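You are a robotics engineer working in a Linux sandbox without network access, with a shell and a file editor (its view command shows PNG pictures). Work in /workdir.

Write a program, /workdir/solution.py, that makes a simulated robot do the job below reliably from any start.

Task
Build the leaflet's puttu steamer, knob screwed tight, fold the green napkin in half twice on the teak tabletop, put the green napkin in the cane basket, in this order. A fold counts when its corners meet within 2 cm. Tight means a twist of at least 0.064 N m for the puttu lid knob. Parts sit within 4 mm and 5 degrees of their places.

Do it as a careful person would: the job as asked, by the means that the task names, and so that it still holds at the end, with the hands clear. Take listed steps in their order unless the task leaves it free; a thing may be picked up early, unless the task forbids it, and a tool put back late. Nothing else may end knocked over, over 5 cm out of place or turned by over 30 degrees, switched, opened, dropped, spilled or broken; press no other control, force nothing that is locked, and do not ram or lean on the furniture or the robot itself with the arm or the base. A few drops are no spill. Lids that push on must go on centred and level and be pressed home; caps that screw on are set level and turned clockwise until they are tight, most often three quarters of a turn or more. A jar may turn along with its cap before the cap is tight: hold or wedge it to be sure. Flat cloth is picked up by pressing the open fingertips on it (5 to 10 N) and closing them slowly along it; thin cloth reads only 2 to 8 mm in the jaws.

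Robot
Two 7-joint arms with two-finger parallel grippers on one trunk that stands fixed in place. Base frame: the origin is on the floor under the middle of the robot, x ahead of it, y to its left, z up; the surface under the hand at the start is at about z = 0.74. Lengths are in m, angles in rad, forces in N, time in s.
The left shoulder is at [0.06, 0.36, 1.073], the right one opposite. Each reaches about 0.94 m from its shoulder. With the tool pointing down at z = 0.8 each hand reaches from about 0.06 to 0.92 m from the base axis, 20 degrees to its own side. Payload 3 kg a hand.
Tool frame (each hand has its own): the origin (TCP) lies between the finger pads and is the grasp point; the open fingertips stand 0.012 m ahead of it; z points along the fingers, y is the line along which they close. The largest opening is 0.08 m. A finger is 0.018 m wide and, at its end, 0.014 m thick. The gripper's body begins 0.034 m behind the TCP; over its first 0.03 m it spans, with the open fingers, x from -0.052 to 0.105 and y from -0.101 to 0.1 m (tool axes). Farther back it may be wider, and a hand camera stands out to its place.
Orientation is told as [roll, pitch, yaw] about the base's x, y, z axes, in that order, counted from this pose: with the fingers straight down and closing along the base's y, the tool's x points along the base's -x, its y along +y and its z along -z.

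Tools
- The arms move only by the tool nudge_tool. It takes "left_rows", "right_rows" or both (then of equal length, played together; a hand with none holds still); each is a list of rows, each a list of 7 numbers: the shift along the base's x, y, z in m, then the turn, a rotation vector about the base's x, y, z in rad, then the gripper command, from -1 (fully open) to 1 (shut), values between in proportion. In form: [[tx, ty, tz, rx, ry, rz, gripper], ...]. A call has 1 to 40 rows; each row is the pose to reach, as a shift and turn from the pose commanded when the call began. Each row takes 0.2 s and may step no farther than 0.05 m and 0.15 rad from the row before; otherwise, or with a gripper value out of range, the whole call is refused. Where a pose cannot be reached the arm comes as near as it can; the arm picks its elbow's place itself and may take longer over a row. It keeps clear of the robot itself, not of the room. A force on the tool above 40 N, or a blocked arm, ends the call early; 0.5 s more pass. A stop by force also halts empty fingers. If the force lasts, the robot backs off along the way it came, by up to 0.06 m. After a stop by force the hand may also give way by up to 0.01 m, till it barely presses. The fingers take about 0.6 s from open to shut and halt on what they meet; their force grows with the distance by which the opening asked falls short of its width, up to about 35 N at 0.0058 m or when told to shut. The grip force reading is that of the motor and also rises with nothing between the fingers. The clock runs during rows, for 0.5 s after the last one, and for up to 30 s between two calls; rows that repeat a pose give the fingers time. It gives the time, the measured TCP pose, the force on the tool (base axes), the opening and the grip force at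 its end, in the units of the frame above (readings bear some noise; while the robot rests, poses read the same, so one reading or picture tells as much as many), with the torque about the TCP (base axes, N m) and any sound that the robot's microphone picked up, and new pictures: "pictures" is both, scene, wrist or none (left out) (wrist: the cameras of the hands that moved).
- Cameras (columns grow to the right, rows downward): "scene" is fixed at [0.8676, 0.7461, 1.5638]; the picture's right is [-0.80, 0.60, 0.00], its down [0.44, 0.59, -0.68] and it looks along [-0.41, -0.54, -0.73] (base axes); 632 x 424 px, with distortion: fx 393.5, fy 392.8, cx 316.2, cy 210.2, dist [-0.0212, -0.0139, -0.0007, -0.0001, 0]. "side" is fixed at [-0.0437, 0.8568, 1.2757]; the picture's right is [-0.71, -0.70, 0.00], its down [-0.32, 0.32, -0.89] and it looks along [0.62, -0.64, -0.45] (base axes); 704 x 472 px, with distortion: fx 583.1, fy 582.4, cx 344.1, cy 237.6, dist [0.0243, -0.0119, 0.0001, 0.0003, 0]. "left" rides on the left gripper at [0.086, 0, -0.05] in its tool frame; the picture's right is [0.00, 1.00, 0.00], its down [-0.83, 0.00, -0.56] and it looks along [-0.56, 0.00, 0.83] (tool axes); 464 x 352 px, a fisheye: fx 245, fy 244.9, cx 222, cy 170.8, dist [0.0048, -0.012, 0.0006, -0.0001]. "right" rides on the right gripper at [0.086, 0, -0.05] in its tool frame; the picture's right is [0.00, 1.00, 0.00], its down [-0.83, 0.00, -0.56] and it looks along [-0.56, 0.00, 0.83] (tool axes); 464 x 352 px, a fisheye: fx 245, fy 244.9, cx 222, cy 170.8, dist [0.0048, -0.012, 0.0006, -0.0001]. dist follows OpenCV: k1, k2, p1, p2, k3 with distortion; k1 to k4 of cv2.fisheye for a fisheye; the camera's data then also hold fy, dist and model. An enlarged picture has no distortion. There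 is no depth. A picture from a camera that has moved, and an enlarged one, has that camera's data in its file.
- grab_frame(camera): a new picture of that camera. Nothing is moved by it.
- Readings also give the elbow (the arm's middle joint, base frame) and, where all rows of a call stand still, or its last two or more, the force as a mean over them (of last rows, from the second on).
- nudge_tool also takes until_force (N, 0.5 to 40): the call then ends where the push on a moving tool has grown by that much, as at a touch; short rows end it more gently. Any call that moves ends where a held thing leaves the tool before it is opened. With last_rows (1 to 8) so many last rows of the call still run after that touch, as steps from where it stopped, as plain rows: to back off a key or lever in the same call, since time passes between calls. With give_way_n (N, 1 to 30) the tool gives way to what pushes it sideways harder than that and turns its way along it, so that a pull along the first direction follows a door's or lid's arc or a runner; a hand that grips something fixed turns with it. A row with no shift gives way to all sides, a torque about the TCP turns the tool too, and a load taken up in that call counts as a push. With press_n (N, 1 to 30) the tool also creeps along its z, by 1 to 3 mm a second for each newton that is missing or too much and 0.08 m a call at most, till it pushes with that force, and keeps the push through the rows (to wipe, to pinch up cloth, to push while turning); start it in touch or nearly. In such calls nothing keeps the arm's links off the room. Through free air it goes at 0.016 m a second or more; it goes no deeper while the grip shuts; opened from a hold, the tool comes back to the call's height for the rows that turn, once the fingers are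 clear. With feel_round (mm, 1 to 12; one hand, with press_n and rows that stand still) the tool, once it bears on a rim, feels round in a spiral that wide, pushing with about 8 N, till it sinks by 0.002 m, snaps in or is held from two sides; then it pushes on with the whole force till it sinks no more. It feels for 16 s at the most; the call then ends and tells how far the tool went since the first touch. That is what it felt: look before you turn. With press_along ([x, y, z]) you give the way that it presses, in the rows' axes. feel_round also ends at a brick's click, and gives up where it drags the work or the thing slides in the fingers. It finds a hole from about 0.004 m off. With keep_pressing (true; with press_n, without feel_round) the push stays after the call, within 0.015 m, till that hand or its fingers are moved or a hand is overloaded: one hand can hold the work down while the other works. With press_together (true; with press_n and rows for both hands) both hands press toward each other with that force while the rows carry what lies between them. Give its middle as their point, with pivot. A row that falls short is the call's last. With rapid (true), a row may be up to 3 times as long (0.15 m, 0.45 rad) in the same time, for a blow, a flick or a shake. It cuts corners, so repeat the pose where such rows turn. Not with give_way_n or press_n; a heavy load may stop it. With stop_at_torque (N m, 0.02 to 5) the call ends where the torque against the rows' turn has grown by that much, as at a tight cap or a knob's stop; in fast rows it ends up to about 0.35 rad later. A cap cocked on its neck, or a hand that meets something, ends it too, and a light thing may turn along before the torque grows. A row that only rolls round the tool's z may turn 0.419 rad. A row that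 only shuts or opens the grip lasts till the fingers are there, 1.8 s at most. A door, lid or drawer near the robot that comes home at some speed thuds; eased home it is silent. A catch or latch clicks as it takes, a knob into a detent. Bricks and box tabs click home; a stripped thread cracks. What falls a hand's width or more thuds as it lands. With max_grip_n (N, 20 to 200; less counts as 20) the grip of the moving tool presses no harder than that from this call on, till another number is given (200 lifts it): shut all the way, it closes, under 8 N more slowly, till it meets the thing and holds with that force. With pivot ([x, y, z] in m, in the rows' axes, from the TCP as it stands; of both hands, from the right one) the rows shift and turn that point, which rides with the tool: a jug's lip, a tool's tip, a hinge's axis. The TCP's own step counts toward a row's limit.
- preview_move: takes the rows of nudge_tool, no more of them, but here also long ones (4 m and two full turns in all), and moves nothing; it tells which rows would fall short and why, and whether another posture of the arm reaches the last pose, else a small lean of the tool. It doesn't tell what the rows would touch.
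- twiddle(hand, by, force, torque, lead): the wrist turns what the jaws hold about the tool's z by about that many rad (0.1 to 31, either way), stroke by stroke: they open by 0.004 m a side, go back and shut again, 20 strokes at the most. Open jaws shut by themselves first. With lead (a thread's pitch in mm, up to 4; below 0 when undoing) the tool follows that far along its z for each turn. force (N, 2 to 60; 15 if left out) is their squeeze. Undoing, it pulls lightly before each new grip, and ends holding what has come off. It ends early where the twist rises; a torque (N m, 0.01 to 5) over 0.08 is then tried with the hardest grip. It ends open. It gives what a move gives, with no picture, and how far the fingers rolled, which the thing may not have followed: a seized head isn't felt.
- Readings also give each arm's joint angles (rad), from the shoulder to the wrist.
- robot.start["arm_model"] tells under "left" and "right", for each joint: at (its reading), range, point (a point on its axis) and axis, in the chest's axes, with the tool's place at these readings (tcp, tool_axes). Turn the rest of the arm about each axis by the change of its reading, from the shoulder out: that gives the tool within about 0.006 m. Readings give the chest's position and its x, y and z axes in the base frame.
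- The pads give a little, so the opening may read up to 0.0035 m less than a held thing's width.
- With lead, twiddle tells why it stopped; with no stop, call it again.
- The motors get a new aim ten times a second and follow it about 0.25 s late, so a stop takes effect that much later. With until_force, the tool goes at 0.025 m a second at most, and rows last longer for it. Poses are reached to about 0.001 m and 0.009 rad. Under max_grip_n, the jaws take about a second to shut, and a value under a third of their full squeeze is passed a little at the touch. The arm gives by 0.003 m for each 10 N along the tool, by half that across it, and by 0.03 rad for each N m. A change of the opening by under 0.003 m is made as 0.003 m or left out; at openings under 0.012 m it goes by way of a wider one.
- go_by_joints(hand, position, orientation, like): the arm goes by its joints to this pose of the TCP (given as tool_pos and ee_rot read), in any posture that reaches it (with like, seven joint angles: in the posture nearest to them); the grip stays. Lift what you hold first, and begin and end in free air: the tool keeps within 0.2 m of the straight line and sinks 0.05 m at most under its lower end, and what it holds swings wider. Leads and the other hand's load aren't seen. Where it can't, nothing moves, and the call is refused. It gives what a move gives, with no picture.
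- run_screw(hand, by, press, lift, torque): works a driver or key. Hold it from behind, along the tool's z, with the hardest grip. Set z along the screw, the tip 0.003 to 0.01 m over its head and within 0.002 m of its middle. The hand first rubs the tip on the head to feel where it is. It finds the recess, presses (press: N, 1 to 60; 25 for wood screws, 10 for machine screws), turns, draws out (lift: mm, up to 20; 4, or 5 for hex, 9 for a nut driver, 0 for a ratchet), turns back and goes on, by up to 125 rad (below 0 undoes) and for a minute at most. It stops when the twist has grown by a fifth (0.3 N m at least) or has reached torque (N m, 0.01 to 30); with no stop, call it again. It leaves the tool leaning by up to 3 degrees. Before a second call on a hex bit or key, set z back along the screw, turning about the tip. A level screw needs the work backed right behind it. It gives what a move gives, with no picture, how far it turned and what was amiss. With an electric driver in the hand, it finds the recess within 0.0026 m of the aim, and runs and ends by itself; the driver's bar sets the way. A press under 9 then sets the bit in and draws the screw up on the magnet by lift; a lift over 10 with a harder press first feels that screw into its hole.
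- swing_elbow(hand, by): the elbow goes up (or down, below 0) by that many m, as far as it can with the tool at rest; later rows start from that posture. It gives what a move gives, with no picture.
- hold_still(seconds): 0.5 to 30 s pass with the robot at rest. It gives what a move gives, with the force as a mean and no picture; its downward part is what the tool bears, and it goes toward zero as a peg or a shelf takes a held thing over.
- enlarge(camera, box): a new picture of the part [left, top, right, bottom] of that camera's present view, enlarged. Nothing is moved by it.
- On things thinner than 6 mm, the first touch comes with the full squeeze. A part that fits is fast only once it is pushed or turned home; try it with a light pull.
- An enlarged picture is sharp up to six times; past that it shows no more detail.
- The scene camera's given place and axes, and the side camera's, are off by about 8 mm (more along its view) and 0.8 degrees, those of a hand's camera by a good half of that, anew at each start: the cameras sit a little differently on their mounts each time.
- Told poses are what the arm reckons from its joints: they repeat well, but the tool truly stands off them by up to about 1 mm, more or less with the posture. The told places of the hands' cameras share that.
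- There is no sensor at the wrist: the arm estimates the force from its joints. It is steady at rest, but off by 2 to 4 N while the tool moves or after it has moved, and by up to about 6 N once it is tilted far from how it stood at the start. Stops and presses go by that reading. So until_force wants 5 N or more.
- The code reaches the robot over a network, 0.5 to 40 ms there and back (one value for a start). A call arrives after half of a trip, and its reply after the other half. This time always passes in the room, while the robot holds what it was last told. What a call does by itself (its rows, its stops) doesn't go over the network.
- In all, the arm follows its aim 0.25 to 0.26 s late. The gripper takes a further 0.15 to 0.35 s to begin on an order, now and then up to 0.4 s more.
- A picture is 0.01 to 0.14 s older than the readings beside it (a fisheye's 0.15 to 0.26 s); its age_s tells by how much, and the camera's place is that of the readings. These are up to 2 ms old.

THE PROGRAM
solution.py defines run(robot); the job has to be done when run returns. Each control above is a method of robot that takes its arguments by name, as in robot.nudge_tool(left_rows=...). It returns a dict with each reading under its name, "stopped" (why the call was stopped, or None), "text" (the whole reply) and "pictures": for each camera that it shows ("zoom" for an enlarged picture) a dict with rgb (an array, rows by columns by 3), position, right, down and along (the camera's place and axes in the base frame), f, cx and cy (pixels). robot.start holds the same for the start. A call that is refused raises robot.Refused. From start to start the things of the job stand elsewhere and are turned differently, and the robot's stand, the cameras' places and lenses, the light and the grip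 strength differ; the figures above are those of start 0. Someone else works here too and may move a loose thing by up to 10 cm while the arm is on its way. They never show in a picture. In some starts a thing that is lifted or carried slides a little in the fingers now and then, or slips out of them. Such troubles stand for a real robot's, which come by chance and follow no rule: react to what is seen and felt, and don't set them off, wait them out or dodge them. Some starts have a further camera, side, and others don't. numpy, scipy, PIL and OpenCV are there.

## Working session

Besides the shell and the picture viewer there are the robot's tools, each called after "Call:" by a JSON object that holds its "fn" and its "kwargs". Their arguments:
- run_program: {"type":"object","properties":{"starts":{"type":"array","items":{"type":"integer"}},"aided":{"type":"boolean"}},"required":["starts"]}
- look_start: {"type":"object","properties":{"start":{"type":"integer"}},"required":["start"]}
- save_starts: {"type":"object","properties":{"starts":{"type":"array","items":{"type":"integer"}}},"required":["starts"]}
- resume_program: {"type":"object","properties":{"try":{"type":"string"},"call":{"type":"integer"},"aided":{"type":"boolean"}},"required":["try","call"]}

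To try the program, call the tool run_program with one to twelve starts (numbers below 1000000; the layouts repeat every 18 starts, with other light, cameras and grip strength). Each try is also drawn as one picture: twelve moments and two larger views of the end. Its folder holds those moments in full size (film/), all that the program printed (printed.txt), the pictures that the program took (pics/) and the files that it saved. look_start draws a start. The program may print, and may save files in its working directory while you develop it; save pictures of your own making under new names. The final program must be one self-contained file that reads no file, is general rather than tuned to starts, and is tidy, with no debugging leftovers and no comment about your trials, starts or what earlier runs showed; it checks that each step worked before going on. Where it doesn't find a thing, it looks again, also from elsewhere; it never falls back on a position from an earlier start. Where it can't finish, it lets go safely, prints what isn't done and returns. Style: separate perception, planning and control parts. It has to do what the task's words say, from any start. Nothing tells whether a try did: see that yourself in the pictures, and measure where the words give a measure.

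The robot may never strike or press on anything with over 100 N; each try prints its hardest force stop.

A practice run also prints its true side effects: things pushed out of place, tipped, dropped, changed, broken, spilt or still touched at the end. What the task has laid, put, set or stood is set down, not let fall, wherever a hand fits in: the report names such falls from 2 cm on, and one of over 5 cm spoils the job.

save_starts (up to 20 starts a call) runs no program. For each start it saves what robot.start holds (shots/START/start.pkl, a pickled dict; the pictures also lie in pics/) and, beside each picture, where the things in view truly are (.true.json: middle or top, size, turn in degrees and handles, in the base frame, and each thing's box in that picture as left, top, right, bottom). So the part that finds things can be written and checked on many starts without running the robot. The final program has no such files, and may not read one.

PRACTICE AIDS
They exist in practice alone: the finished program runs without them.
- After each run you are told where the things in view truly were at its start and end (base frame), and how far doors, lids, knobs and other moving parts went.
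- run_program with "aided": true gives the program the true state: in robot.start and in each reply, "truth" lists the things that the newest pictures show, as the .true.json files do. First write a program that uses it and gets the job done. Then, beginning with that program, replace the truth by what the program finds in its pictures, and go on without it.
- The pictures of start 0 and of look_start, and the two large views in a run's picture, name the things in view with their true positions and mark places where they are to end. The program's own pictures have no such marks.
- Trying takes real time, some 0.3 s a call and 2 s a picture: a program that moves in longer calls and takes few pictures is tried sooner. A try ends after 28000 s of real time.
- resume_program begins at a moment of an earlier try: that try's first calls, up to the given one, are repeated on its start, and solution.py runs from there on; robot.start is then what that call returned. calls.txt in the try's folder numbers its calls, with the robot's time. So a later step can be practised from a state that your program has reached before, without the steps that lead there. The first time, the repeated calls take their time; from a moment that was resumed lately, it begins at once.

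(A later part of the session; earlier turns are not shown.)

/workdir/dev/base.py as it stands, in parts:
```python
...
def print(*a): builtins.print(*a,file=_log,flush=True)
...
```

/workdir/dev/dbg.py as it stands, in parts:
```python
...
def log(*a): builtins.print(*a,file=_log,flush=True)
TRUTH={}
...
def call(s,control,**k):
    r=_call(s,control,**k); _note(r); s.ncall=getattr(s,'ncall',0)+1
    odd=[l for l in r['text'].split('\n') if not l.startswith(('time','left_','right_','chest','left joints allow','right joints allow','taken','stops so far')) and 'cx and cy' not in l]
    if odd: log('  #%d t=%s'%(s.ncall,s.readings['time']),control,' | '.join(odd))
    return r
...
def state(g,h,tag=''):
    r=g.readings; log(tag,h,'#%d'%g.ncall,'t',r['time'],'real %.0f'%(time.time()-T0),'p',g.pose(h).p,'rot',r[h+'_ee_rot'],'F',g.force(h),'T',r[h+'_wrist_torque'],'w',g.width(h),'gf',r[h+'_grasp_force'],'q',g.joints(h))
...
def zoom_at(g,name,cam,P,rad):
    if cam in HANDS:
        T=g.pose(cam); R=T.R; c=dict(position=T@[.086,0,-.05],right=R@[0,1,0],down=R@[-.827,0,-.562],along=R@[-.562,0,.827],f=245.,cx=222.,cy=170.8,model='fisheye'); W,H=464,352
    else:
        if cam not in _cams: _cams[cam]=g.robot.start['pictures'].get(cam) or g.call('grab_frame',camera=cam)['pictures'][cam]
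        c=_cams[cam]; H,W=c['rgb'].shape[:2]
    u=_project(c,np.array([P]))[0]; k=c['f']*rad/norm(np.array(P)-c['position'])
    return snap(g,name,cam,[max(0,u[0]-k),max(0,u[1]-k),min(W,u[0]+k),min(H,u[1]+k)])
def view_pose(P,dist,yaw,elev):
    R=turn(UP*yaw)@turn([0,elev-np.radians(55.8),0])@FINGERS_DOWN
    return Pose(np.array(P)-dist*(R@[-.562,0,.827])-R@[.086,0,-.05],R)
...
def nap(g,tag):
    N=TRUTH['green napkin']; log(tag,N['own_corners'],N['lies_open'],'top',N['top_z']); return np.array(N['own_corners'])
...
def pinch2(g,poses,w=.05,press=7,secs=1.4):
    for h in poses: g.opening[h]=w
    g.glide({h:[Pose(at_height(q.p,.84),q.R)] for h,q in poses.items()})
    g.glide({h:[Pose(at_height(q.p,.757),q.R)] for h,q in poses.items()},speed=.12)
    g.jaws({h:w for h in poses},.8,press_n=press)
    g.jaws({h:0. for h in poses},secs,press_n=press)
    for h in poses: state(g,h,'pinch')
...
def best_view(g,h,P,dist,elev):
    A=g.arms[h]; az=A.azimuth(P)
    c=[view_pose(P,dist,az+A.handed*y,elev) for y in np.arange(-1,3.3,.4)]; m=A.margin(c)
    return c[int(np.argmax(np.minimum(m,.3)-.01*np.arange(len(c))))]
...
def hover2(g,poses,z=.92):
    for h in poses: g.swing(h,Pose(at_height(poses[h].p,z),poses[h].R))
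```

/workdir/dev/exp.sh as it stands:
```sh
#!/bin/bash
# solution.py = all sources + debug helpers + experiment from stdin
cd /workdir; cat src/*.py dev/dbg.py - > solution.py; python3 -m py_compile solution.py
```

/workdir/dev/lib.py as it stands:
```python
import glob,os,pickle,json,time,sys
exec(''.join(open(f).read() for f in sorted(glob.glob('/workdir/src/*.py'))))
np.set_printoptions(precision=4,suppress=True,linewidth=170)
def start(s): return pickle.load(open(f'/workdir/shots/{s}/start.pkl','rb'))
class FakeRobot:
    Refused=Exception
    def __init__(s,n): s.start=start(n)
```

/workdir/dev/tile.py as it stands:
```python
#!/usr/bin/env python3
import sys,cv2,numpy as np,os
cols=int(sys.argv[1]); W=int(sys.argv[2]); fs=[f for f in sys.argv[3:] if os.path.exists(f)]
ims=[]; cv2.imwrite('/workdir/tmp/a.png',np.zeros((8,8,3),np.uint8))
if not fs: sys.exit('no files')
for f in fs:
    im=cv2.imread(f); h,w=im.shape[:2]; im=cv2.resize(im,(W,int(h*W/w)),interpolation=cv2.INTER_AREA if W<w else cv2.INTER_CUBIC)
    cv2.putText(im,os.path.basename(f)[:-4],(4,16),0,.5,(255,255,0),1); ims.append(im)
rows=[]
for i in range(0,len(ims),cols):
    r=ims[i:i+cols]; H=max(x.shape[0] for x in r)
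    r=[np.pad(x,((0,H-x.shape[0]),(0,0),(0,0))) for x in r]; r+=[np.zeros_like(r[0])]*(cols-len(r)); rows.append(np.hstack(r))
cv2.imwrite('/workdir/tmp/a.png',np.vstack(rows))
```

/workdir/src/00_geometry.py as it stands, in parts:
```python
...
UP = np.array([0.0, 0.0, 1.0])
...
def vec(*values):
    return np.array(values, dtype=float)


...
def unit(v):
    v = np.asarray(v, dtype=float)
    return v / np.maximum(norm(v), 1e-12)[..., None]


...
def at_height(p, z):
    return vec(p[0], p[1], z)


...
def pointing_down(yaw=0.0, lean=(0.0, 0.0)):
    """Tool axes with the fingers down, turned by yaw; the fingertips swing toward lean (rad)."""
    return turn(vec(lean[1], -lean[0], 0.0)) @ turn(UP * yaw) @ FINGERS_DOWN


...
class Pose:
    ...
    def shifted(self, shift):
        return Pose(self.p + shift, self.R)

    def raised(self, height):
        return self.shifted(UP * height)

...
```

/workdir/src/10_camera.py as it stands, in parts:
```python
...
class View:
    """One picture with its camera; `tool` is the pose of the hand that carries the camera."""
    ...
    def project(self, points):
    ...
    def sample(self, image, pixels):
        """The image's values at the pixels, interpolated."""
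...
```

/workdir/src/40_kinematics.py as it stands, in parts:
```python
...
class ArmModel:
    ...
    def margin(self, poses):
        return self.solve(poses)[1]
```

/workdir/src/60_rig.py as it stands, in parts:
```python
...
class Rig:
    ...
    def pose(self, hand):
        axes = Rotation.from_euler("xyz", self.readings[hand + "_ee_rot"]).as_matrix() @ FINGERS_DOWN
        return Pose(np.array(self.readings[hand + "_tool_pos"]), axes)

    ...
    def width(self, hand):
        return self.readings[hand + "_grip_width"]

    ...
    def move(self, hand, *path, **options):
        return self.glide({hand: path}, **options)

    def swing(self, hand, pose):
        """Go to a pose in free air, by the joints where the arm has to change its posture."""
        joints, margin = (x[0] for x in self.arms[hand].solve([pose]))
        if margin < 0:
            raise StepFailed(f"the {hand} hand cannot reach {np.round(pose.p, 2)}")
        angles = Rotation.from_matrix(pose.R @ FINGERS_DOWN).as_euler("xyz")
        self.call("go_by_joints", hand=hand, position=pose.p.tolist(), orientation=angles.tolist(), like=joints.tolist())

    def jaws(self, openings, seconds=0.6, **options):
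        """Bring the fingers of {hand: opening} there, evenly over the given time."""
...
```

```bash
cd /workdir/runs/017_start4; cat log.txt | sed 's/ q \[.*//' | cut -c1-170; python3 ../../dev/tile.py 4 400 pl.png pr.png s.png ll.png lr.png ol.png t1.png
```

```text
t0 [[0.703, -0.051, 0.768], [0.378, 0.023, 0.741], [0.467, 0.224, 0.744], [0.706, 0.199, 0.741]] 0.63 top 0.778
1.3442450647720996 0.3027358584641072
pinch left #10 t 89.8 real 58 p [0.3941 0.0329 0.7535] rot [0.0, 0.0, -0.23] F [-1.5 -1.1  8.3] T [0.18, -0.15, -0.06] w 0.0018 gf 43.1
pinch right #10 t 89.8 real 58 p [ 0.6898 -0.0333  0.7532] rot [-0.003, 0.0, 2.909] F [-0.8  0.8  6.6] T [0.05, -0.08, -0.01] w 0.0042 gf 5.6
p [[0.689, -0.033, 0.77], [0.385, 0.034, 0.74], [0.457, 0.211, 0.744], [0.705, 0.213, 0.741]] 0.6 top 0.792
  #15 t=98.8 nudge_tool stopped in row 13 (left hand): the force on the tool changed by as much as was asked; the commanded pose now lies on the row's line, as far along 
taut 0.3089000161864677 [-1.7 -3.4 -0.7] [0.4 1.4 0.3] stopped in row 13 (left hand): the force on the tool changed by as much as was asked; the commanded pose now lies o
s [[0.365, -0.105, 1.136], [0.359, 0.207, 1.098], [0.374, 0.192, 0.782], [0.42, -0.086, 0.809]] 0.06 top 1.136
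l [[0.596, -0.1, 0.778], [0.587, 0.203, 0.743], [0.271, 0.186, 0.742], [0.344, -0.103, 0.741]] 0.77 top 0.778
t1 [[0.616, -0.106, 0.768], [0.6, 0.2, 0.76], [0.271, 0.186, 0.742], [0.344, -0.103, 0.741]] 0.83 top 0.768
call 26
end real 155
```

View /workdir/tmp/a.png

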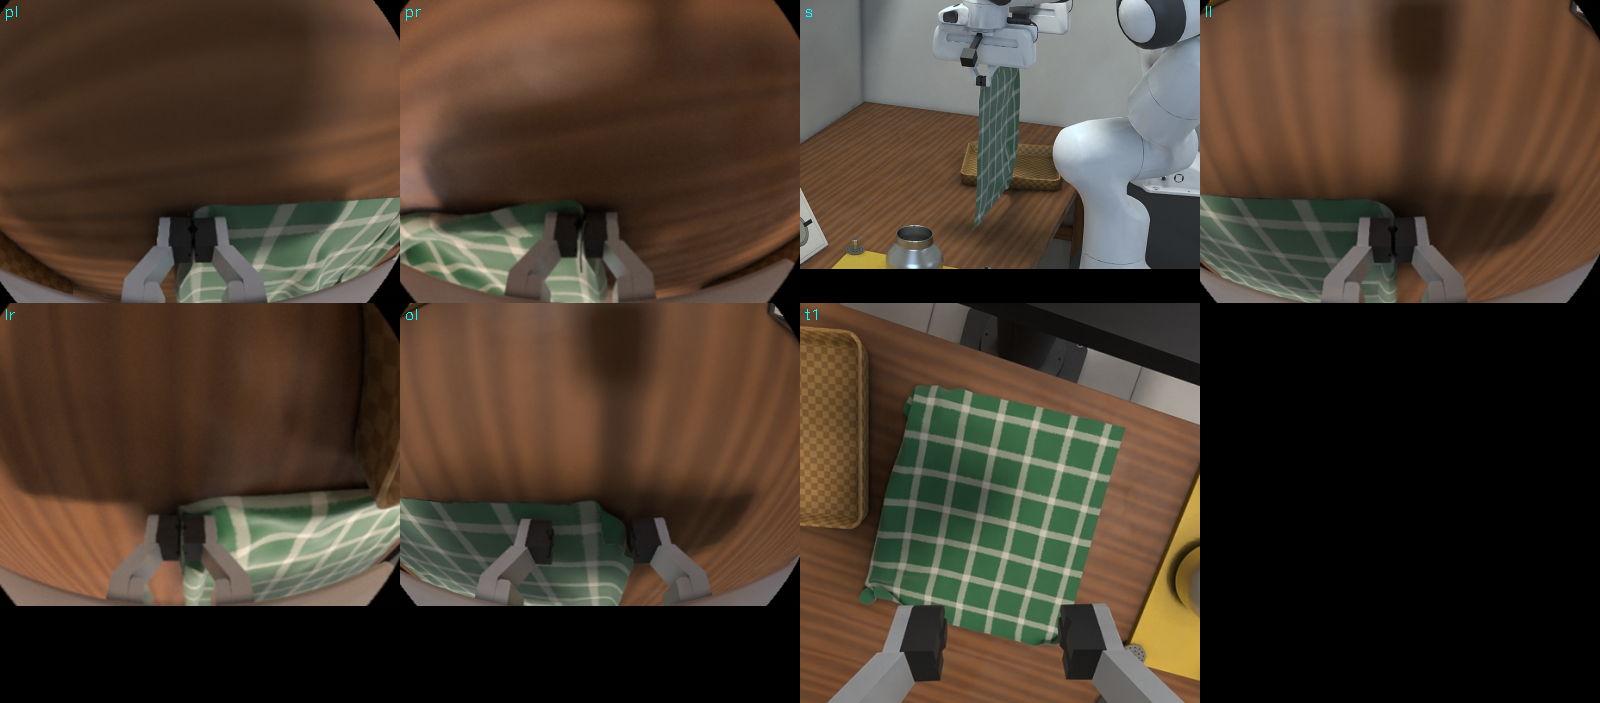

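```bash
cd /workdir; cat >> dev/dbg.py <<'E'
def close(g,name,P,h='left',rad=.06,elev=1.0,dist=.2):
    P=at_height(P,.745); g.swing(h,best_view(g,h,P,dist,elev)); zoom_at(g,name,h,P,rad)
E
cat > tmp/e.py <<'E'
@guarded
def run(g):
    g.call('grab_frame',camera='left'); c=nap(g,'0')
    for i in (0,1,3):
        P=at_height(c[i],.745); q=view_pose(P,.2,[-.6,-1.4,0,-1.2][i],.8); g.swing('left',q); zoom_at(g,'c%d'%i,'left',P,.05)
    # stroke over corner 1 with shut fingers just above the cloth
    L='left'; R=pointing_down(-np.pi/4); d=unit(vec(1,1,0)); P=at_height(c[1],.757)
    g.swing(L,Pose(P-.06*d+UP*.12,R)); g.jaws({L:0}); g.move(L,Pose(P-.06*d,R),within=.0005); state(g,L)
    g.move(L,Pose(P+.04*d,R),speed=.05); state(g,L); g.move(L,Pose(P+.04*d+UP*.1,R))
    g.jaws({L:.08}); P=at_height(c[1],.745); g.swing(L,view_pose(P,.2,-1.4,.8)); zoom_at(g,'d1',L,P,.05); nap(g,'stroke')
    # pinch the clean corner 2 along its diagonal, lift, lay it back
    for k,(w,inn,yaw) in enumerate([(.05,.02,np.pi/4),(.05,.02,-np.pi/4)]):
        c=nap(g,'before'); d=unit(vec(1,-1,0)); P=c[2]+inn*d; R=pointing_down(yaw-np.pi)if k==0 else pointing_down(yaw)
        q=Pose(P,R); hover2(g,{L:q}); pinch2(g,{L:q},w=w); zoom_at(g,'p%d'%k,L,g.pose(L).p,.04); nap(g,'pinched')
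        g.move(L,g.pose(L).shifted(vec(.03,-.03,.06))); zoom_at(g,'u%d'%k,L,g.pose(L).p,.04); nap(g,'up'); state(g,L)
        g.move(L,Pose(at_height(P,.758),R),speed=.08); g.jaws({L:.04},1.); zoom_at(g,'o%d'%k,L,g.pose(L).p,.04); nap(g,'open')
        g.move(L,g.pose(L).raised(.06),speed=.08); zoom_at(g,'r%d'%k,L,at_height(P,.745),.04); nap(g,'left')
E
dev/exp.sh < tmp/e.py
```

```text
(no output)
```

Call:
{"fn": "resume_program", "kwargs": {"try": "017_start4", "call": 26, "aided": true}}

```text
start 4: the program ran to its end; ended at 56 s after 8 calls; force stops 1, the hardest at 55 N; side effects: green napkin is still touched; picture: runs/018_start4/film.png
truly, at the start (base frame, m): puttu pot middle [0.436, 0.377, 0.799], turned -89.0 degrees; steam nozzle middle [0.293, 0.362, 0.772], turned -133.0 degrees; sieve disc middle [0.595, 0.319, 0.764], turned 137.0 degrees; puttu cup lid middle [0.579, 0.486, 0.77], turned -108.0 degrees; puttu cup middle [0.362, 0.573, 0.781], turned 54.0 degrees; puttu lid knob middle [0.3, 0.446, 0.759], turned 91.0 degrees; green napkin middle [0.431, 0.057, 0.762], its own corners [[0.456, 0.057, 0.741], [0.423, 0.158, 0.741], [0.382, 0.112, 0.771], [0.447, -0.089, 0.741]], 23% lying open; teak tabletop top [0.635, 0.103, 0.74], turned -90.0 degrees; cane basket top [0.417, -0.27, 0.745], turned -77.0 degrees; yellow prep board middle [0.435, 0.437, 0.745], turned -89.0 degrees; puttu steamer leaflet middle [0.785, 0.503, 0.873], turned -97.0 degrees
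truly, at the end (base frame, m): puttu pot middle [0.436, 0.377, 0.799], turned -89.0 degrees; steam nozzle middle [0.293, 0.362, 0.772], turned -133.0 degrees; sieve disc middle [0.595, 0.319, 0.764], turned 137.0 degrees; puttu cup lid middle [0.579, 0.486, 0.77], turned -108.0 degrees; puttu cup middle [0.362, 0.573, 0.781], turned 54.0 degrees; puttu lid knob middle [0.3, 0.446, 0.759], turned 91.0 degrees; green napkin middle [0.367, 0.065, 0.856], its own corners [[0.361, -0.03, 1.101], [0.306, -0.054, 0.753], [0.319, 0.129, 0.742], [0.355, 0.187, 0.815]], 16% lying open; teak tabletop top [0.635, 0.103, 0.74], turned -90.0 degrees; cane basket top [0.417, -0.27, 0.745], turned -77.0 degrees; yellow prep board middle [0.435, 0.437, 0.745], turned -89.0 degrees; cane basket middle [0.417, -0.27, 0.757], turned -77.0 degrees
```

```bash
cd /workdir/runs/018_start4; cat log.txt | sed 's/ q \[.*//' | cut -c1-170; python3 ../../dev/tile.py 4 400 c0.png c1.png c3.png d1.png {p,u,o,r}0.png {p,u,o,r}1.png
```

```text
0 [[0.365, -0.042, 1.115], [0.354, 0.019, 0.785], [0.346, 0.219, 0.856], [0.383, 0.184, 1.071]] 0.1 top 1.134
  #6 t=56.1 go_by_joints stopped (right hand): the force on the tool passed its limit at 55 N (the readings are from after the stop); the commanded pose is now the measur
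Traceback (most recent call last):
  File "solution.py", line 332, in call
    reply = getattr(self.robot, control)(**arguments)
Refused: it found no way there; nothing moved

The above exception was the direct cause of the following exception:

Traceback (most recent call last):
  File "solution.py", line 468, in run
    try: f(g)
         ~^^^
  File "solution.py", line 530, in run
    g.swing(L,Pose(P-.06*d+UP*.12,R)); g.jaws({L:0}); g.move(L,Pose(P-.06*d,R),within=.0005); state(g,L)
    ~~~~~~~^^^^^^^^^^^^^^^^^^^^^^^^^^
  File "solution.py", line 404, in swing
    self.call("go_by_joints", hand=hand, position=pose.p.tolist(), orientation=angles.tolist(), like=joints.tolist())
    ~~~~~~~~~^^^^^^^^^^^^^^^^^^^^^^^^^^^^^^^^^^^^^^^^^^^^^^^^^^^^^^^^^^^^^^^^^^^^^^^^^^^^^^^^^^^^^^^^^^^^^^^^^^^^^^^^
  File "solution.py", line 425, in call
    r=_call(s,control,**k); _note(r); s.ncall=getattr(s,'ncall',0)+1
  File "solution.py", line 334, in call
    raise StepFailed(f"{control} was refused: {refusal}") from refusal
<run_path>.StepFailed: go_by_joints was refused: it found no way there; nothing moved

end real 172
```

View /workdir/tmp/a.png

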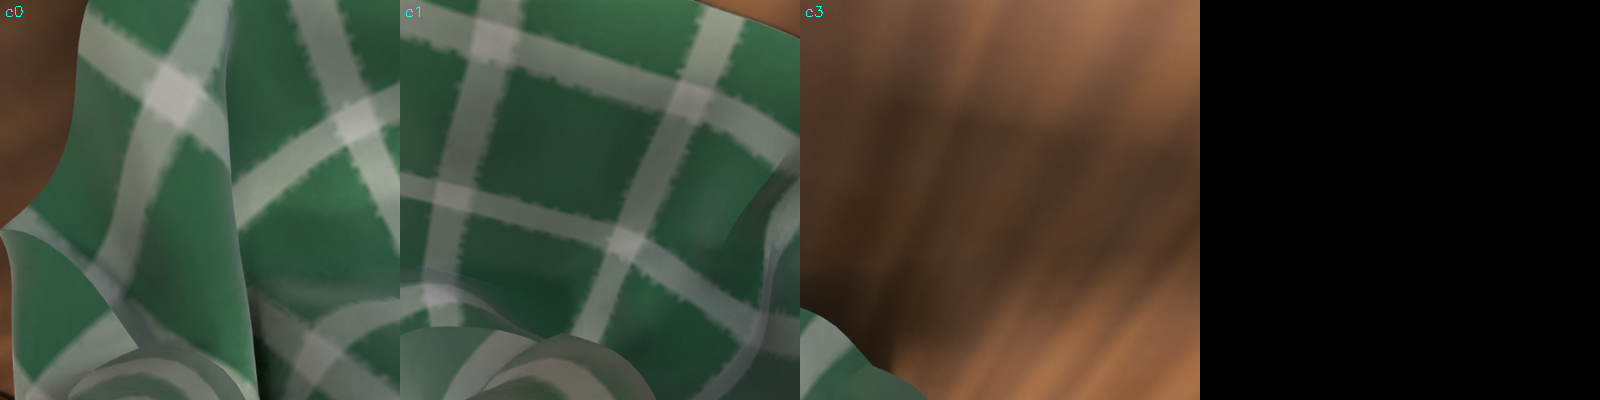

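```bash
cd /workdir; tail -n 3 runs/017_start4/calls.txt
```

```text
62 111.0 s go_by_joints
63 114.7 s go_by_joints
64 114.7 s enlarge
```

Call:
{"fn": "resume_program", "kwargs": {"try": "017_start4", "call": 64, "aided": true}}

```text
start 4: the program ran to its end; ended at 141 s after 20 calls; force stops 0; side effects: none; picture: runs/019_start4/film.png
truly, at the start (base frame, m): puttu pot middle [0.436, 0.377, 0.799], turned -89.0 degrees; steam nozzle middle [0.293, 0.362, 0.772], turned -133.0 degrees; sieve disc middle [0.595, 0.319, 0.764], turned 137.0 degrees; puttu cup lid middle [0.579, 0.486, 0.77], turned -108.0 degrees; puttu cup middle [0.362, 0.573, 0.781], turned 54.0 degrees; puttu lid knob middle [0.3, 0.446, 0.759], turned 91.0 degrees; green napkin middle [0.431, 0.057, 0.762], its own corners [[0.456, 0.057, 0.741], [0.423, 0.158, 0.741], [0.382, 0.112, 0.771], [0.447, -0.089, 0.741]], 23% lying open; teak tabletop top [0.635, 0.103, 0.74], turned -90.0 degrees; cane basket top [0.417, -0.27, 0.745], turned -77.0 degrees; yellow prep board middle [0.435, 0.437, 0.745], turned -89.0 degrees; puttu steamer leaflet middle [0.785, 0.503, 0.873], turned -97.0 degrees
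truly, at the end (base frame, m): puttu pot middle [0.436, 0.377, 0.799], turned -89.0 degrees; steam nozzle middle [0.293, 0.362, 0.772], turned -133.0 degrees; sieve disc middle [0.595, 0.319, 0.764], turned 137.0 degrees; puttu cup lid middle [0.579, 0.486, 0.77], turned -108.0 degrees; puttu cup middle [0.362, 0.573, 0.781], turned 54.0 degrees; puttu lid knob middle [0.3, 0.446, 0.759], turned 91.0 degrees; green napkin middle [0.461, 0.028, 0.743], its own corners [[0.616, -0.106, 0.768], [0.623, 0.211, 0.751], [0.271, 0.186, 0.742], [0.344, -0.103, 0.741]], 83% lying open; teak tabletop top [0.635, 0.103, 0.74], turned -90.0 degrees; cane basket top [0.417, -0.27, 0.745], turned -77.0 degrees; yellow prep board middle [0.435, 0.437, 0.745], turned -89.0 degrees; cane basket middle [0.417, -0.27, 0.757], turned -77.0 degrees
```

```bash
cd /workdir/runs/019_start4; cat log.txt | sed 's/ q \[.*//' | cut -c1-170; python3 ../../dev/tile.py 4 400 c0.png c1.png c3.png d1.png {p,u,o,r}0.png {p,u,o,r}1.png
```

```text
0 [[0.616, -0.106, 0.768], [0.6, 0.2, 0.76], [0.271, 0.186, 0.742], [0.344, -0.103, 0.741]] 0.83 top 0.768
 left #12 t 128.4 real 123 p [0.5578 0.1579 0.7566] rot [0.0, -0.002, -0.787] F [-0.9  0.9 -0.5] T [-0.25, -0.06, 0.03] w 0.0 gf 33.3
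 left #13 t 131.0 real 127 p [0.6283 0.2279 0.7574] rot [0.0, 0.005, -0.782] F [-1.2 -1.7 -1.5] T [0.22, -0.21, 0.01] w 0.0 gf 33.4
stroke [[0.616, -0.106, 0.768], [0.623, 0.211, 0.751], [0.271, 0.186, 0.742], [0.344, -0.103, 0.741]] 0.83 top 0.768
before [[0.616, -0.106, 0.768], [0.623, 0.211, 0.751], [0.271, 0.186, 0.742], [0.344, -0.103, 0.741]] 0.83 top 0.768
  #20 t=140.9 nudge_tool left hand out of reach, approached as far as the arm can: row 2 (row 2: joint 4 at its end (1 is at the shoulder); short by 0.008 m and 0.0 rad)
Traceback (most recent call last):
  File "solution.py", line 468, in run
    try: f(g)
         ~^^^
  File "solution.py", line 536, in run
    q=Pose(P,R); hover2(g,{L:q}); pinch2(g,{L:q},w=w); zoom_at(g,'p%d'%k,L,g.pose(L).p,.04); nap(g,'pinched')
                                  ~~~~~~^^^^^^^^^^^^^
  File "solution.py", line 479, in pinch2
    g.glide({h:[Pose(at_height(q.p,.757),q.R)] for h,q in poses.items()},speed=.12)
    ~~~~~~~^^^^^^^^^^^^^^^^^^^^^^^^^^^^^^^^^^^^^^^^^^^^^^^^^^^^^^^^^^^^^^^^^^^^^^^^
  File "solution.py", line 393, in glide
    raise StepFailed(f"a hand did not get to its place ({reply['stopped'] or 'out of reach'})")
<run_path>.StepFailed: a hand did not get to its place (out of reach)

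end real 138
```

View /workdir/tmp/a.png

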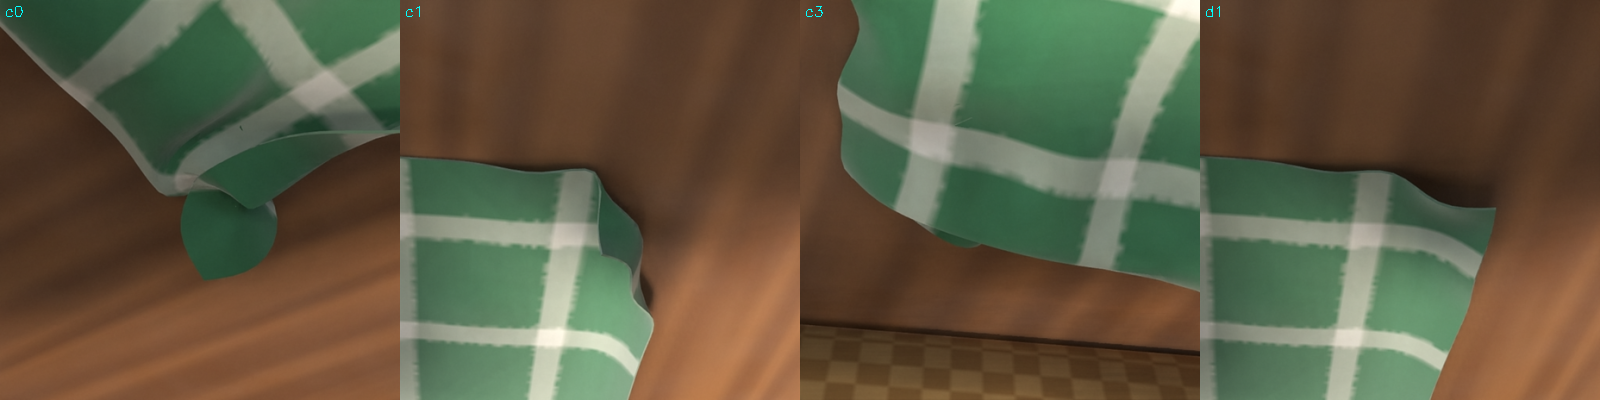

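```bash
cd /workdir; cat > tmp/e.py <<'E'
@guarded
def run(g):
    g.call('grab_frame',camera='left'); c=nap(g,'0'); H='right'
    # corner 1 side: work on the far-left corner with the right hand is out of reach, so use the near-left corner
    P0=at_height(c[2],.755)
    cands=[view_pose(P0,.24,y,.55) for y in (-1.75,-1.9,-2.05,-2.2)]; m=g.arms['left'].margin(cands); log(m); g.swing('left',cands[int(np.argmax(np.minimum(m,.1)))])
    def see(n,P=None): zoom_at(g,n,'left',P0+vec(.02,-.01,.01) if P is None else P,.05); c=np.array(TRUTH['green napkin']['own_corners'])[2]; log(n,'corner',c,'tcp',g.pose(H).p,'w',g.width(H),'gf',g.readings['right_grasp_force'])
    R=pointing_down(np.pi/2+np.pi) if 0 else pointing_down(-np.pi/2)
    g.jaws({H:.05})
    for k,(inn,side,w,rel) in enumerate([(.012,.012,.05,'press'),(.012,.012,.05,'slide'),(.0,.012,.04,'slide'),(.03,.012,.05,'press')]):
        c=np.array(TRUTH['green napkin']['own_corners'])[2]; P=c+vec(inn,-side,0); q=Pose(P,R)
        if k==0: hover2(g,{H:q},.88)
        pinch2(g,{H:q},w=w); see('p%d'%k)
        g.move(H,g.pose(H).shifted(vec(.015,0,.04)),speed=.08); see('u%d'%k,g.pose(H).p-UP*.01)
        g.move(H,Pose(at_height(P,.756),R),speed=.08)
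        if rel=='press': g.jaws({H:w},1.4,press_n=4)
        else: g.jaws({H:.014},.6); g.move(H,Pose(at_height(P,.756)+vec(-.045,0,0),R),speed=.06)
        see('o%d'%k); g.move(H,g.pose(H).raised(.06),speed=.08); see('r%d'%k)
E
dev/exp.sh < tmp/e.py
```

```text
(no output)
```

Call:
{"fn": "resume_program", "kwargs": {"try": "017_start4", "call": 64, "aided": true}}

```text
start 4: the program ran to its end; ended at 122 s after 4 calls; force stops 0; side effects: none; picture: runs/020_start4/film.png
truly, at the start (base frame, m): puttu pot middle [0.436, 0.377, 0.799], turned -89.0 degrees; steam nozzle middle [0.293, 0.362, 0.772], turned -133.0 degrees; sieve disc middle [0.595, 0.319, 0.764], turned 137.0 degrees; puttu cup lid middle [0.579, 0.486, 0.77], turned -108.0 degrees; puttu cup middle [0.362, 0.573, 0.781], turned 54.0 degrees; puttu lid knob middle [0.3, 0.446, 0.759], turned 91.0 degrees; green napkin middle [0.431, 0.057, 0.762], its own corners [[0.456, 0.057, 0.741], [0.423, 0.158, 0.741], [0.382, 0.112, 0.771], [0.447, -0.089, 0.741]], 23% lying open; teak tabletop top [0.635, 0.103, 0.74], turned -90.0 degrees; cane basket top [0.417, -0.27, 0.745], turned -77.0 degrees; yellow prep board middle [0.435, 0.437, 0.745], turned -89.0 degrees; puttu steamer leaflet middle [0.785, 0.503, 0.873], turned -97.0 degrees
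truly, at the end (base frame, m): puttu pot middle [0.436, 0.377, 0.799], turned -89.0 degrees; steam nozzle middle [0.293, 0.362, 0.772], turned -133.0 degrees; sieve disc middle [0.595, 0.319, 0.764], turned 137.0 degrees; puttu cup lid middle [0.579, 0.486, 0.77], turned -108.0 degrees; puttu cup middle [0.362, 0.573, 0.781], turned 54.0 degrees; puttu lid knob middle [0.3, 0.446, 0.759], turned 91.0 degrees; green napkin middle [0.461, 0.028, 0.743], its own corners [[0.616, -0.106, 0.768], [0.6, 0.2, 0.76], [0.271, 0.186, 0.742], [0.344, -0.103, 0.741]], 83% lying open; teak tabletop top [0.635, 0.103, 0.74], turned -90.0 degrees; cane basket top [0.417, -0.27, 0.745], turned -77.0 degrees; yellow prep board middle [0.435, 0.437, 0.745], turned -89.0 degrees; cane basket middle [0.417, -0.27, 0.757], turned -77.0 degrees
```

```bash
cd /workdir/runs/020_start4; cat log.txt | grep -v ^pinch | sed 's/ q \[.*//' | cut -c1-170; python3 ../../dev/tile.py 4 330 {p,u,o,r}0.png {p,u,o,r}1.png {p,u,o,r}2.png {p,u,o,r}3.png
```

```text
0 [[0.616, -0.106, 0.768], [0.6, 0.2, 0.76], [0.271, 0.186, 0.742], [0.344, -0.103, 0.741]] 0.83 top 0.768
[-0.0904 -0.0278  0.036   0.1086]
Traceback (most recent call last):
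  File "solution.py", line 332, in call
    reply = getattr(self.robot, control)(**arguments)
Refused: it found no way there; nothing moved

The above exception was the direct cause of the following exception:

Traceback (most recent call last):
  File "solution.py", line 468, in run
    try: f(g)
         ~^^^
  File "solution.py", line 534, in run
    if k==0: hover2(g,{H:q},.88)
             ~~~~~~^^^^^^^^^^^^^
  File "solution.py", line 520, in hover2
    for h in poses: g.swing(h,Pose(at_height(poses[h].p,z),poses[h].R))
                    ~~~~~~~^^^^^^^^^^^^^^^^^^^^^^^^^^^^^^^^^^^^^^^^^^^^
  File "solution.py", line 404, in swing
    self.call("go_by_joints", hand=hand, position=pose.p.tolist(), orientation=angles.tolist(), like=joints.tolist())
    ~~~~~~~~~^^^^^^^^^^^^^^^^^^^^^^^^^^^^^^^^^^^^^^^^^^^^^^^^^^^^^^^^^^^^^^^^^^^^^^^^^^^^^^^^^^^^^^^^^^^^^^^^^^^^^^^^
  File "solution.py", line 425, in call
    r=_call(s,control,**k); _note(r); s.ncall=getattr(s,'ncall',0)+1
  File "solution.py", line 334, in call
    raise StepFailed(f"{control} was refused: {refusal}") from refusal
<run_path>.StepFailed: go_by_joints was refused: it found no way there; nothing moved

end real 7
no files
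```

View /workdir/tmp/a.png

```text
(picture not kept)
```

```bash
cd /workdir; python3 - <<'E'
s=open('tmp/e.py').read()
a=s.index("    cands=["); b=s.index("    def see(")
s=s[:a]+"    g.swing('left',Pose(vec(.35,.7,1.1),pointing_down(0)))\n"+s[b:]
s=s.replace("zoom_at(g,n,'left',P0+vec(.02,-.01,.01) if P is None else P,.05);","zoom_at(g,n,H,P0+vec(.02,-.01,.0) if P is None else P,.04);")
s=s.replace("R=pointing_down(np.pi/2+np.pi) if 0 else pointing_down(-np.pi/2)","R=pointing_down(3*np.pi/2)")
open('tmp/e.py','w').write(s)
E
dev/exp.sh < tmp/e.py
```

```text
(no output)
```

Call:
{"fn": "resume_program", "kwargs": {"try": "017_start4", "call": 64, "aided": true}}

```text
start 4: the program ran to its end; ended at 189 s after 59 calls; force stops 0; side effects: none; picture: runs/021_start4/film.png
truly, at the start (base frame, m): puttu pot middle [0.436, 0.377, 0.799], turned -89.0 degrees; steam nozzle middle [0.293, 0.362, 0.772], turned -133.0 degrees; sieve disc middle [0.595, 0.319, 0.764], turned 137.0 degrees; puttu cup lid middle [0.579, 0.486, 0.77], turned -108.0 degrees; puttu cup middle [0.362, 0.573, 0.781], turned 54.0 degrees; puttu lid knob middle [0.3, 0.446, 0.759], turned 91.0 degrees; green napkin middle [0.431, 0.057, 0.762], its own corners [[0.456, 0.057, 0.741], [0.423, 0.158, 0.741], [0.382, 0.112, 0.771], [0.447, -0.089, 0.741]], 23% lying open; teak tabletop top [0.635, 0.103, 0.74], turned -90.0 degrees; cane basket top [0.417, -0.27, 0.745], turned -77.0 degrees; yellow prep board middle [0.435, 0.437, 0.745], turned -89.0 degrees; puttu steamer leaflet middle [0.785, 0.503, 0.873], turned -97.0 degrees
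truly, at the end (base frame, m): puttu pot middle [0.436, 0.377, 0.799], turned -89.0 degrees; steam nozzle middle [0.293, 0.362, 0.772], turned -133.0 degrees; sieve disc middle [0.595, 0.319, 0.764], turned 137.0 degrees; puttu cup lid middle [0.579, 0.486, 0.77], turned -108.0 degrees; puttu cup middle [0.362, 0.573, 0.781], turned 54.0 degrees; puttu lid knob middle [0.3, 0.446, 0.759], turned 91.0 degrees; green napkin middle [0.395, 0.06, 0.742], its own corners [[0.605, -0.051, 0.754], [0.481, 0.259, 0.76], [0.232, 0.173, 0.691], [0.319, -0.085, 0.741]], 82% lying open; teak tabletop top [0.635, 0.103, 0.74], turned -90.0 degrees; cane basket top [0.417, -0.27, 0.745], turned -77.0 degrees; yellow prep board middle [0.435, 0.437, 0.745], turned -89.0 degrees
```

```bash
cd /workdir/runs/021_start4; cat log.txt | grep -v ^pinch | sed 's/ q \[.*//' | cut -c1-170 | tail -n 22; python3 ../../dev/tile.py 4 330 {p,u,o,r}0.png {p,u,o,r}1.png {p,u,o,r}2.png {p,u,o,r}3.png
```

```text
0 [[0.616, -0.106, 0.768], [0.6, 0.2, 0.76], [0.271, 0.186, 0.742], [0.344, -0.103, 0.741]] 0.83 top 0.768
p0 corner [0.284 0.187 0.741] tcp [0.2832 0.1752 0.7529] w 0.0018 gf 42.5
u0 corner [0.299 0.187 0.78 ] tcp [0.2984 0.1754 0.7927] w 0.0018 gf 42.9
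o0 corner [0.267 0.186 0.741] tcp [0.283  0.1743 0.7528] w 0.0496 gf 0.0
r0 corner [0.266 0.187 0.741] tcp [0.2826 0.174  0.8113] w 0.0496 gf 0.0
p1 corner [0.278 0.186 0.74 ] tcp [0.2781 0.1754 0.7532] w 0.0019 gf 31.3
u1 corner [0.293 0.186 0.78 ] tcp [0.2927 0.1755 0.793 ] w 0.0019 gf 31.0
o1 corner [0.233 0.186 0.741] tcp [0.2333 0.1746 0.756 ] w 0.0139 gf 0.0
r1 corner [0.225 0.18  0.726] tcp [0.2328 0.1746 0.816 ] w 0.0139 gf 0.1
p2 corner [0.225 0.17  0.729] tcp [0.2253 0.1694 0.7531] w 0.0019 gf 42.9
u2 corner [0.241 0.17  0.77 ] tcp [0.2406 0.1694 0.7934] w 0.0019 gf 43.1
o2 corner [0.229 0.173 0.705] tcp [0.179  0.1677 0.7559] w 0.0137 gf 0.0
r2 corner [0.229 0.173 0.705] tcp [0.1794 0.1678 0.8158] w 0.0137 gf 0.0
p3 corner [0.225 0.181 0.727] tcp [0.2593 0.1625 0.7533] w 0.0018 gf 39.6
u3 corner [0.24  0.191 0.741] tcp [0.2746 0.1628 0.7937] w 0.0018 gf 39.4
o3 corner [0.222 0.178 0.699] tcp [0.2589 0.1607 0.7529] w 0.0499 gf 0.1
r3 corner [0.232 0.173 0.691] tcp [0.2598 0.1603 0.8119] w 0.0501 gf 0.0
end real 212
```

View /workdir/tmp/a.png

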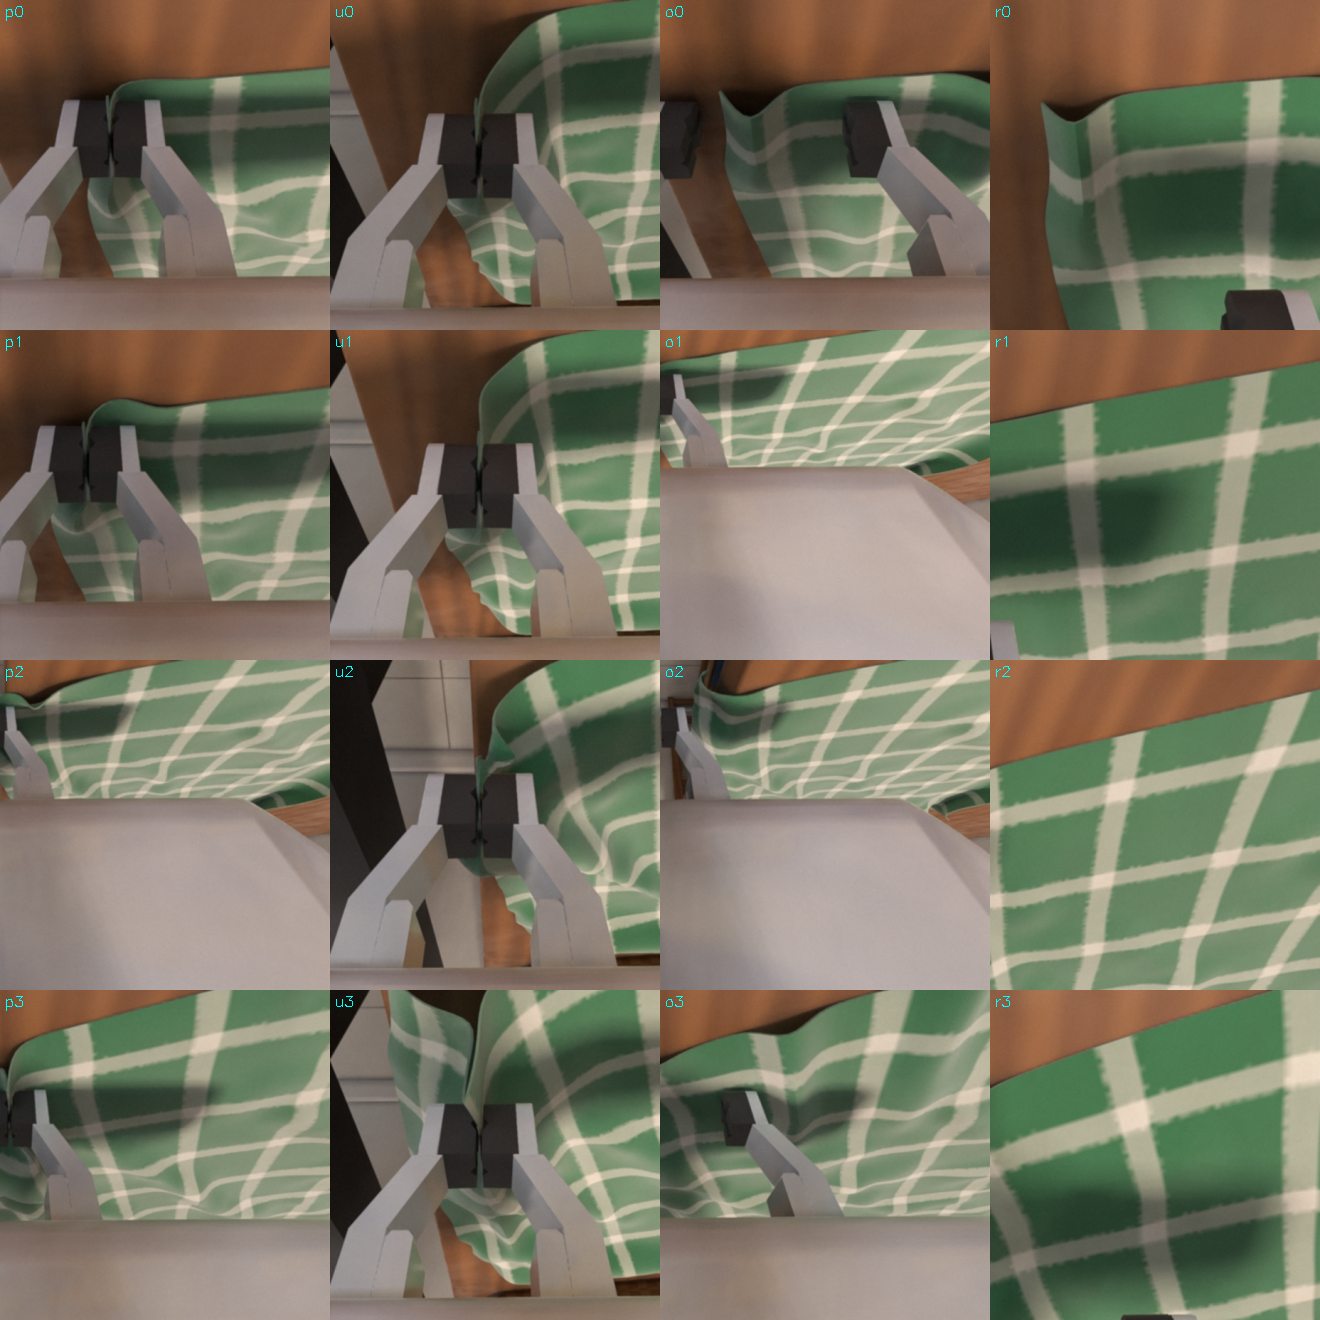

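```bash
cd /workdir
cat > dev/plaid.py <<'E'
from lib import *
p=pickle.load(open('/workdir/runs/017_start4/t1.pkl','rb')); v=View(p)
x,y=np.meshgrid(np.arange(.23,.66,.0005),np.arange(-.15,.27,.0005),indexing='ij')
im=v.sample(v.rgb,v.project(np.stack([x,y,0*x+.741],-1)))
cv2.imwrite('/workdir/tmp/p0.png',im[:,:,::-1])
f=im.astype(float); w=f[...,0]/(f[...,1]+1)
from scipy.signal import find_peaks
for name,l,o in (('x',w[:,560:580].mean(1),.23),('x2',w[:,360:380].mean(1),.23),('y',w[330:340].mean(0),-.15),('y2',w[520:530].mean(0),-.15)):
    s=l>.72; e=np.nonzero(np.diff(s))[0]; s2=np.nonzero(np.diff(l>1.25))[0]; print(name,o+e*.0005,o+s2*.0005)
E
cd dev; python3 plaid.py
```

```text
x [0.277  0.295  0.3065 0.3445 0.356  0.3945 0.406  0.444  0.456  0.4925] [0.238  0.2745 0.6335]
x2 [0.2855 0.303  0.3145 0.352  0.3635 0.401  0.412  0.449  0.4615 0.479 ] [0.2365 0.283  0.6365]
y [-0.108  -0.0845 -0.074  -0.0355 -0.0245  0.014   0.0255  0.0635  0.076   0.0975] [-0.1115  0.194 ]
y2 [-0.1125 -0.077  -0.0655 -0.0265 -0.015   0.0235  0.035   0.0735  0.085   0.122   0.1335  0.165 ] [-0.14  -0.134 -0.115  0.202]
```

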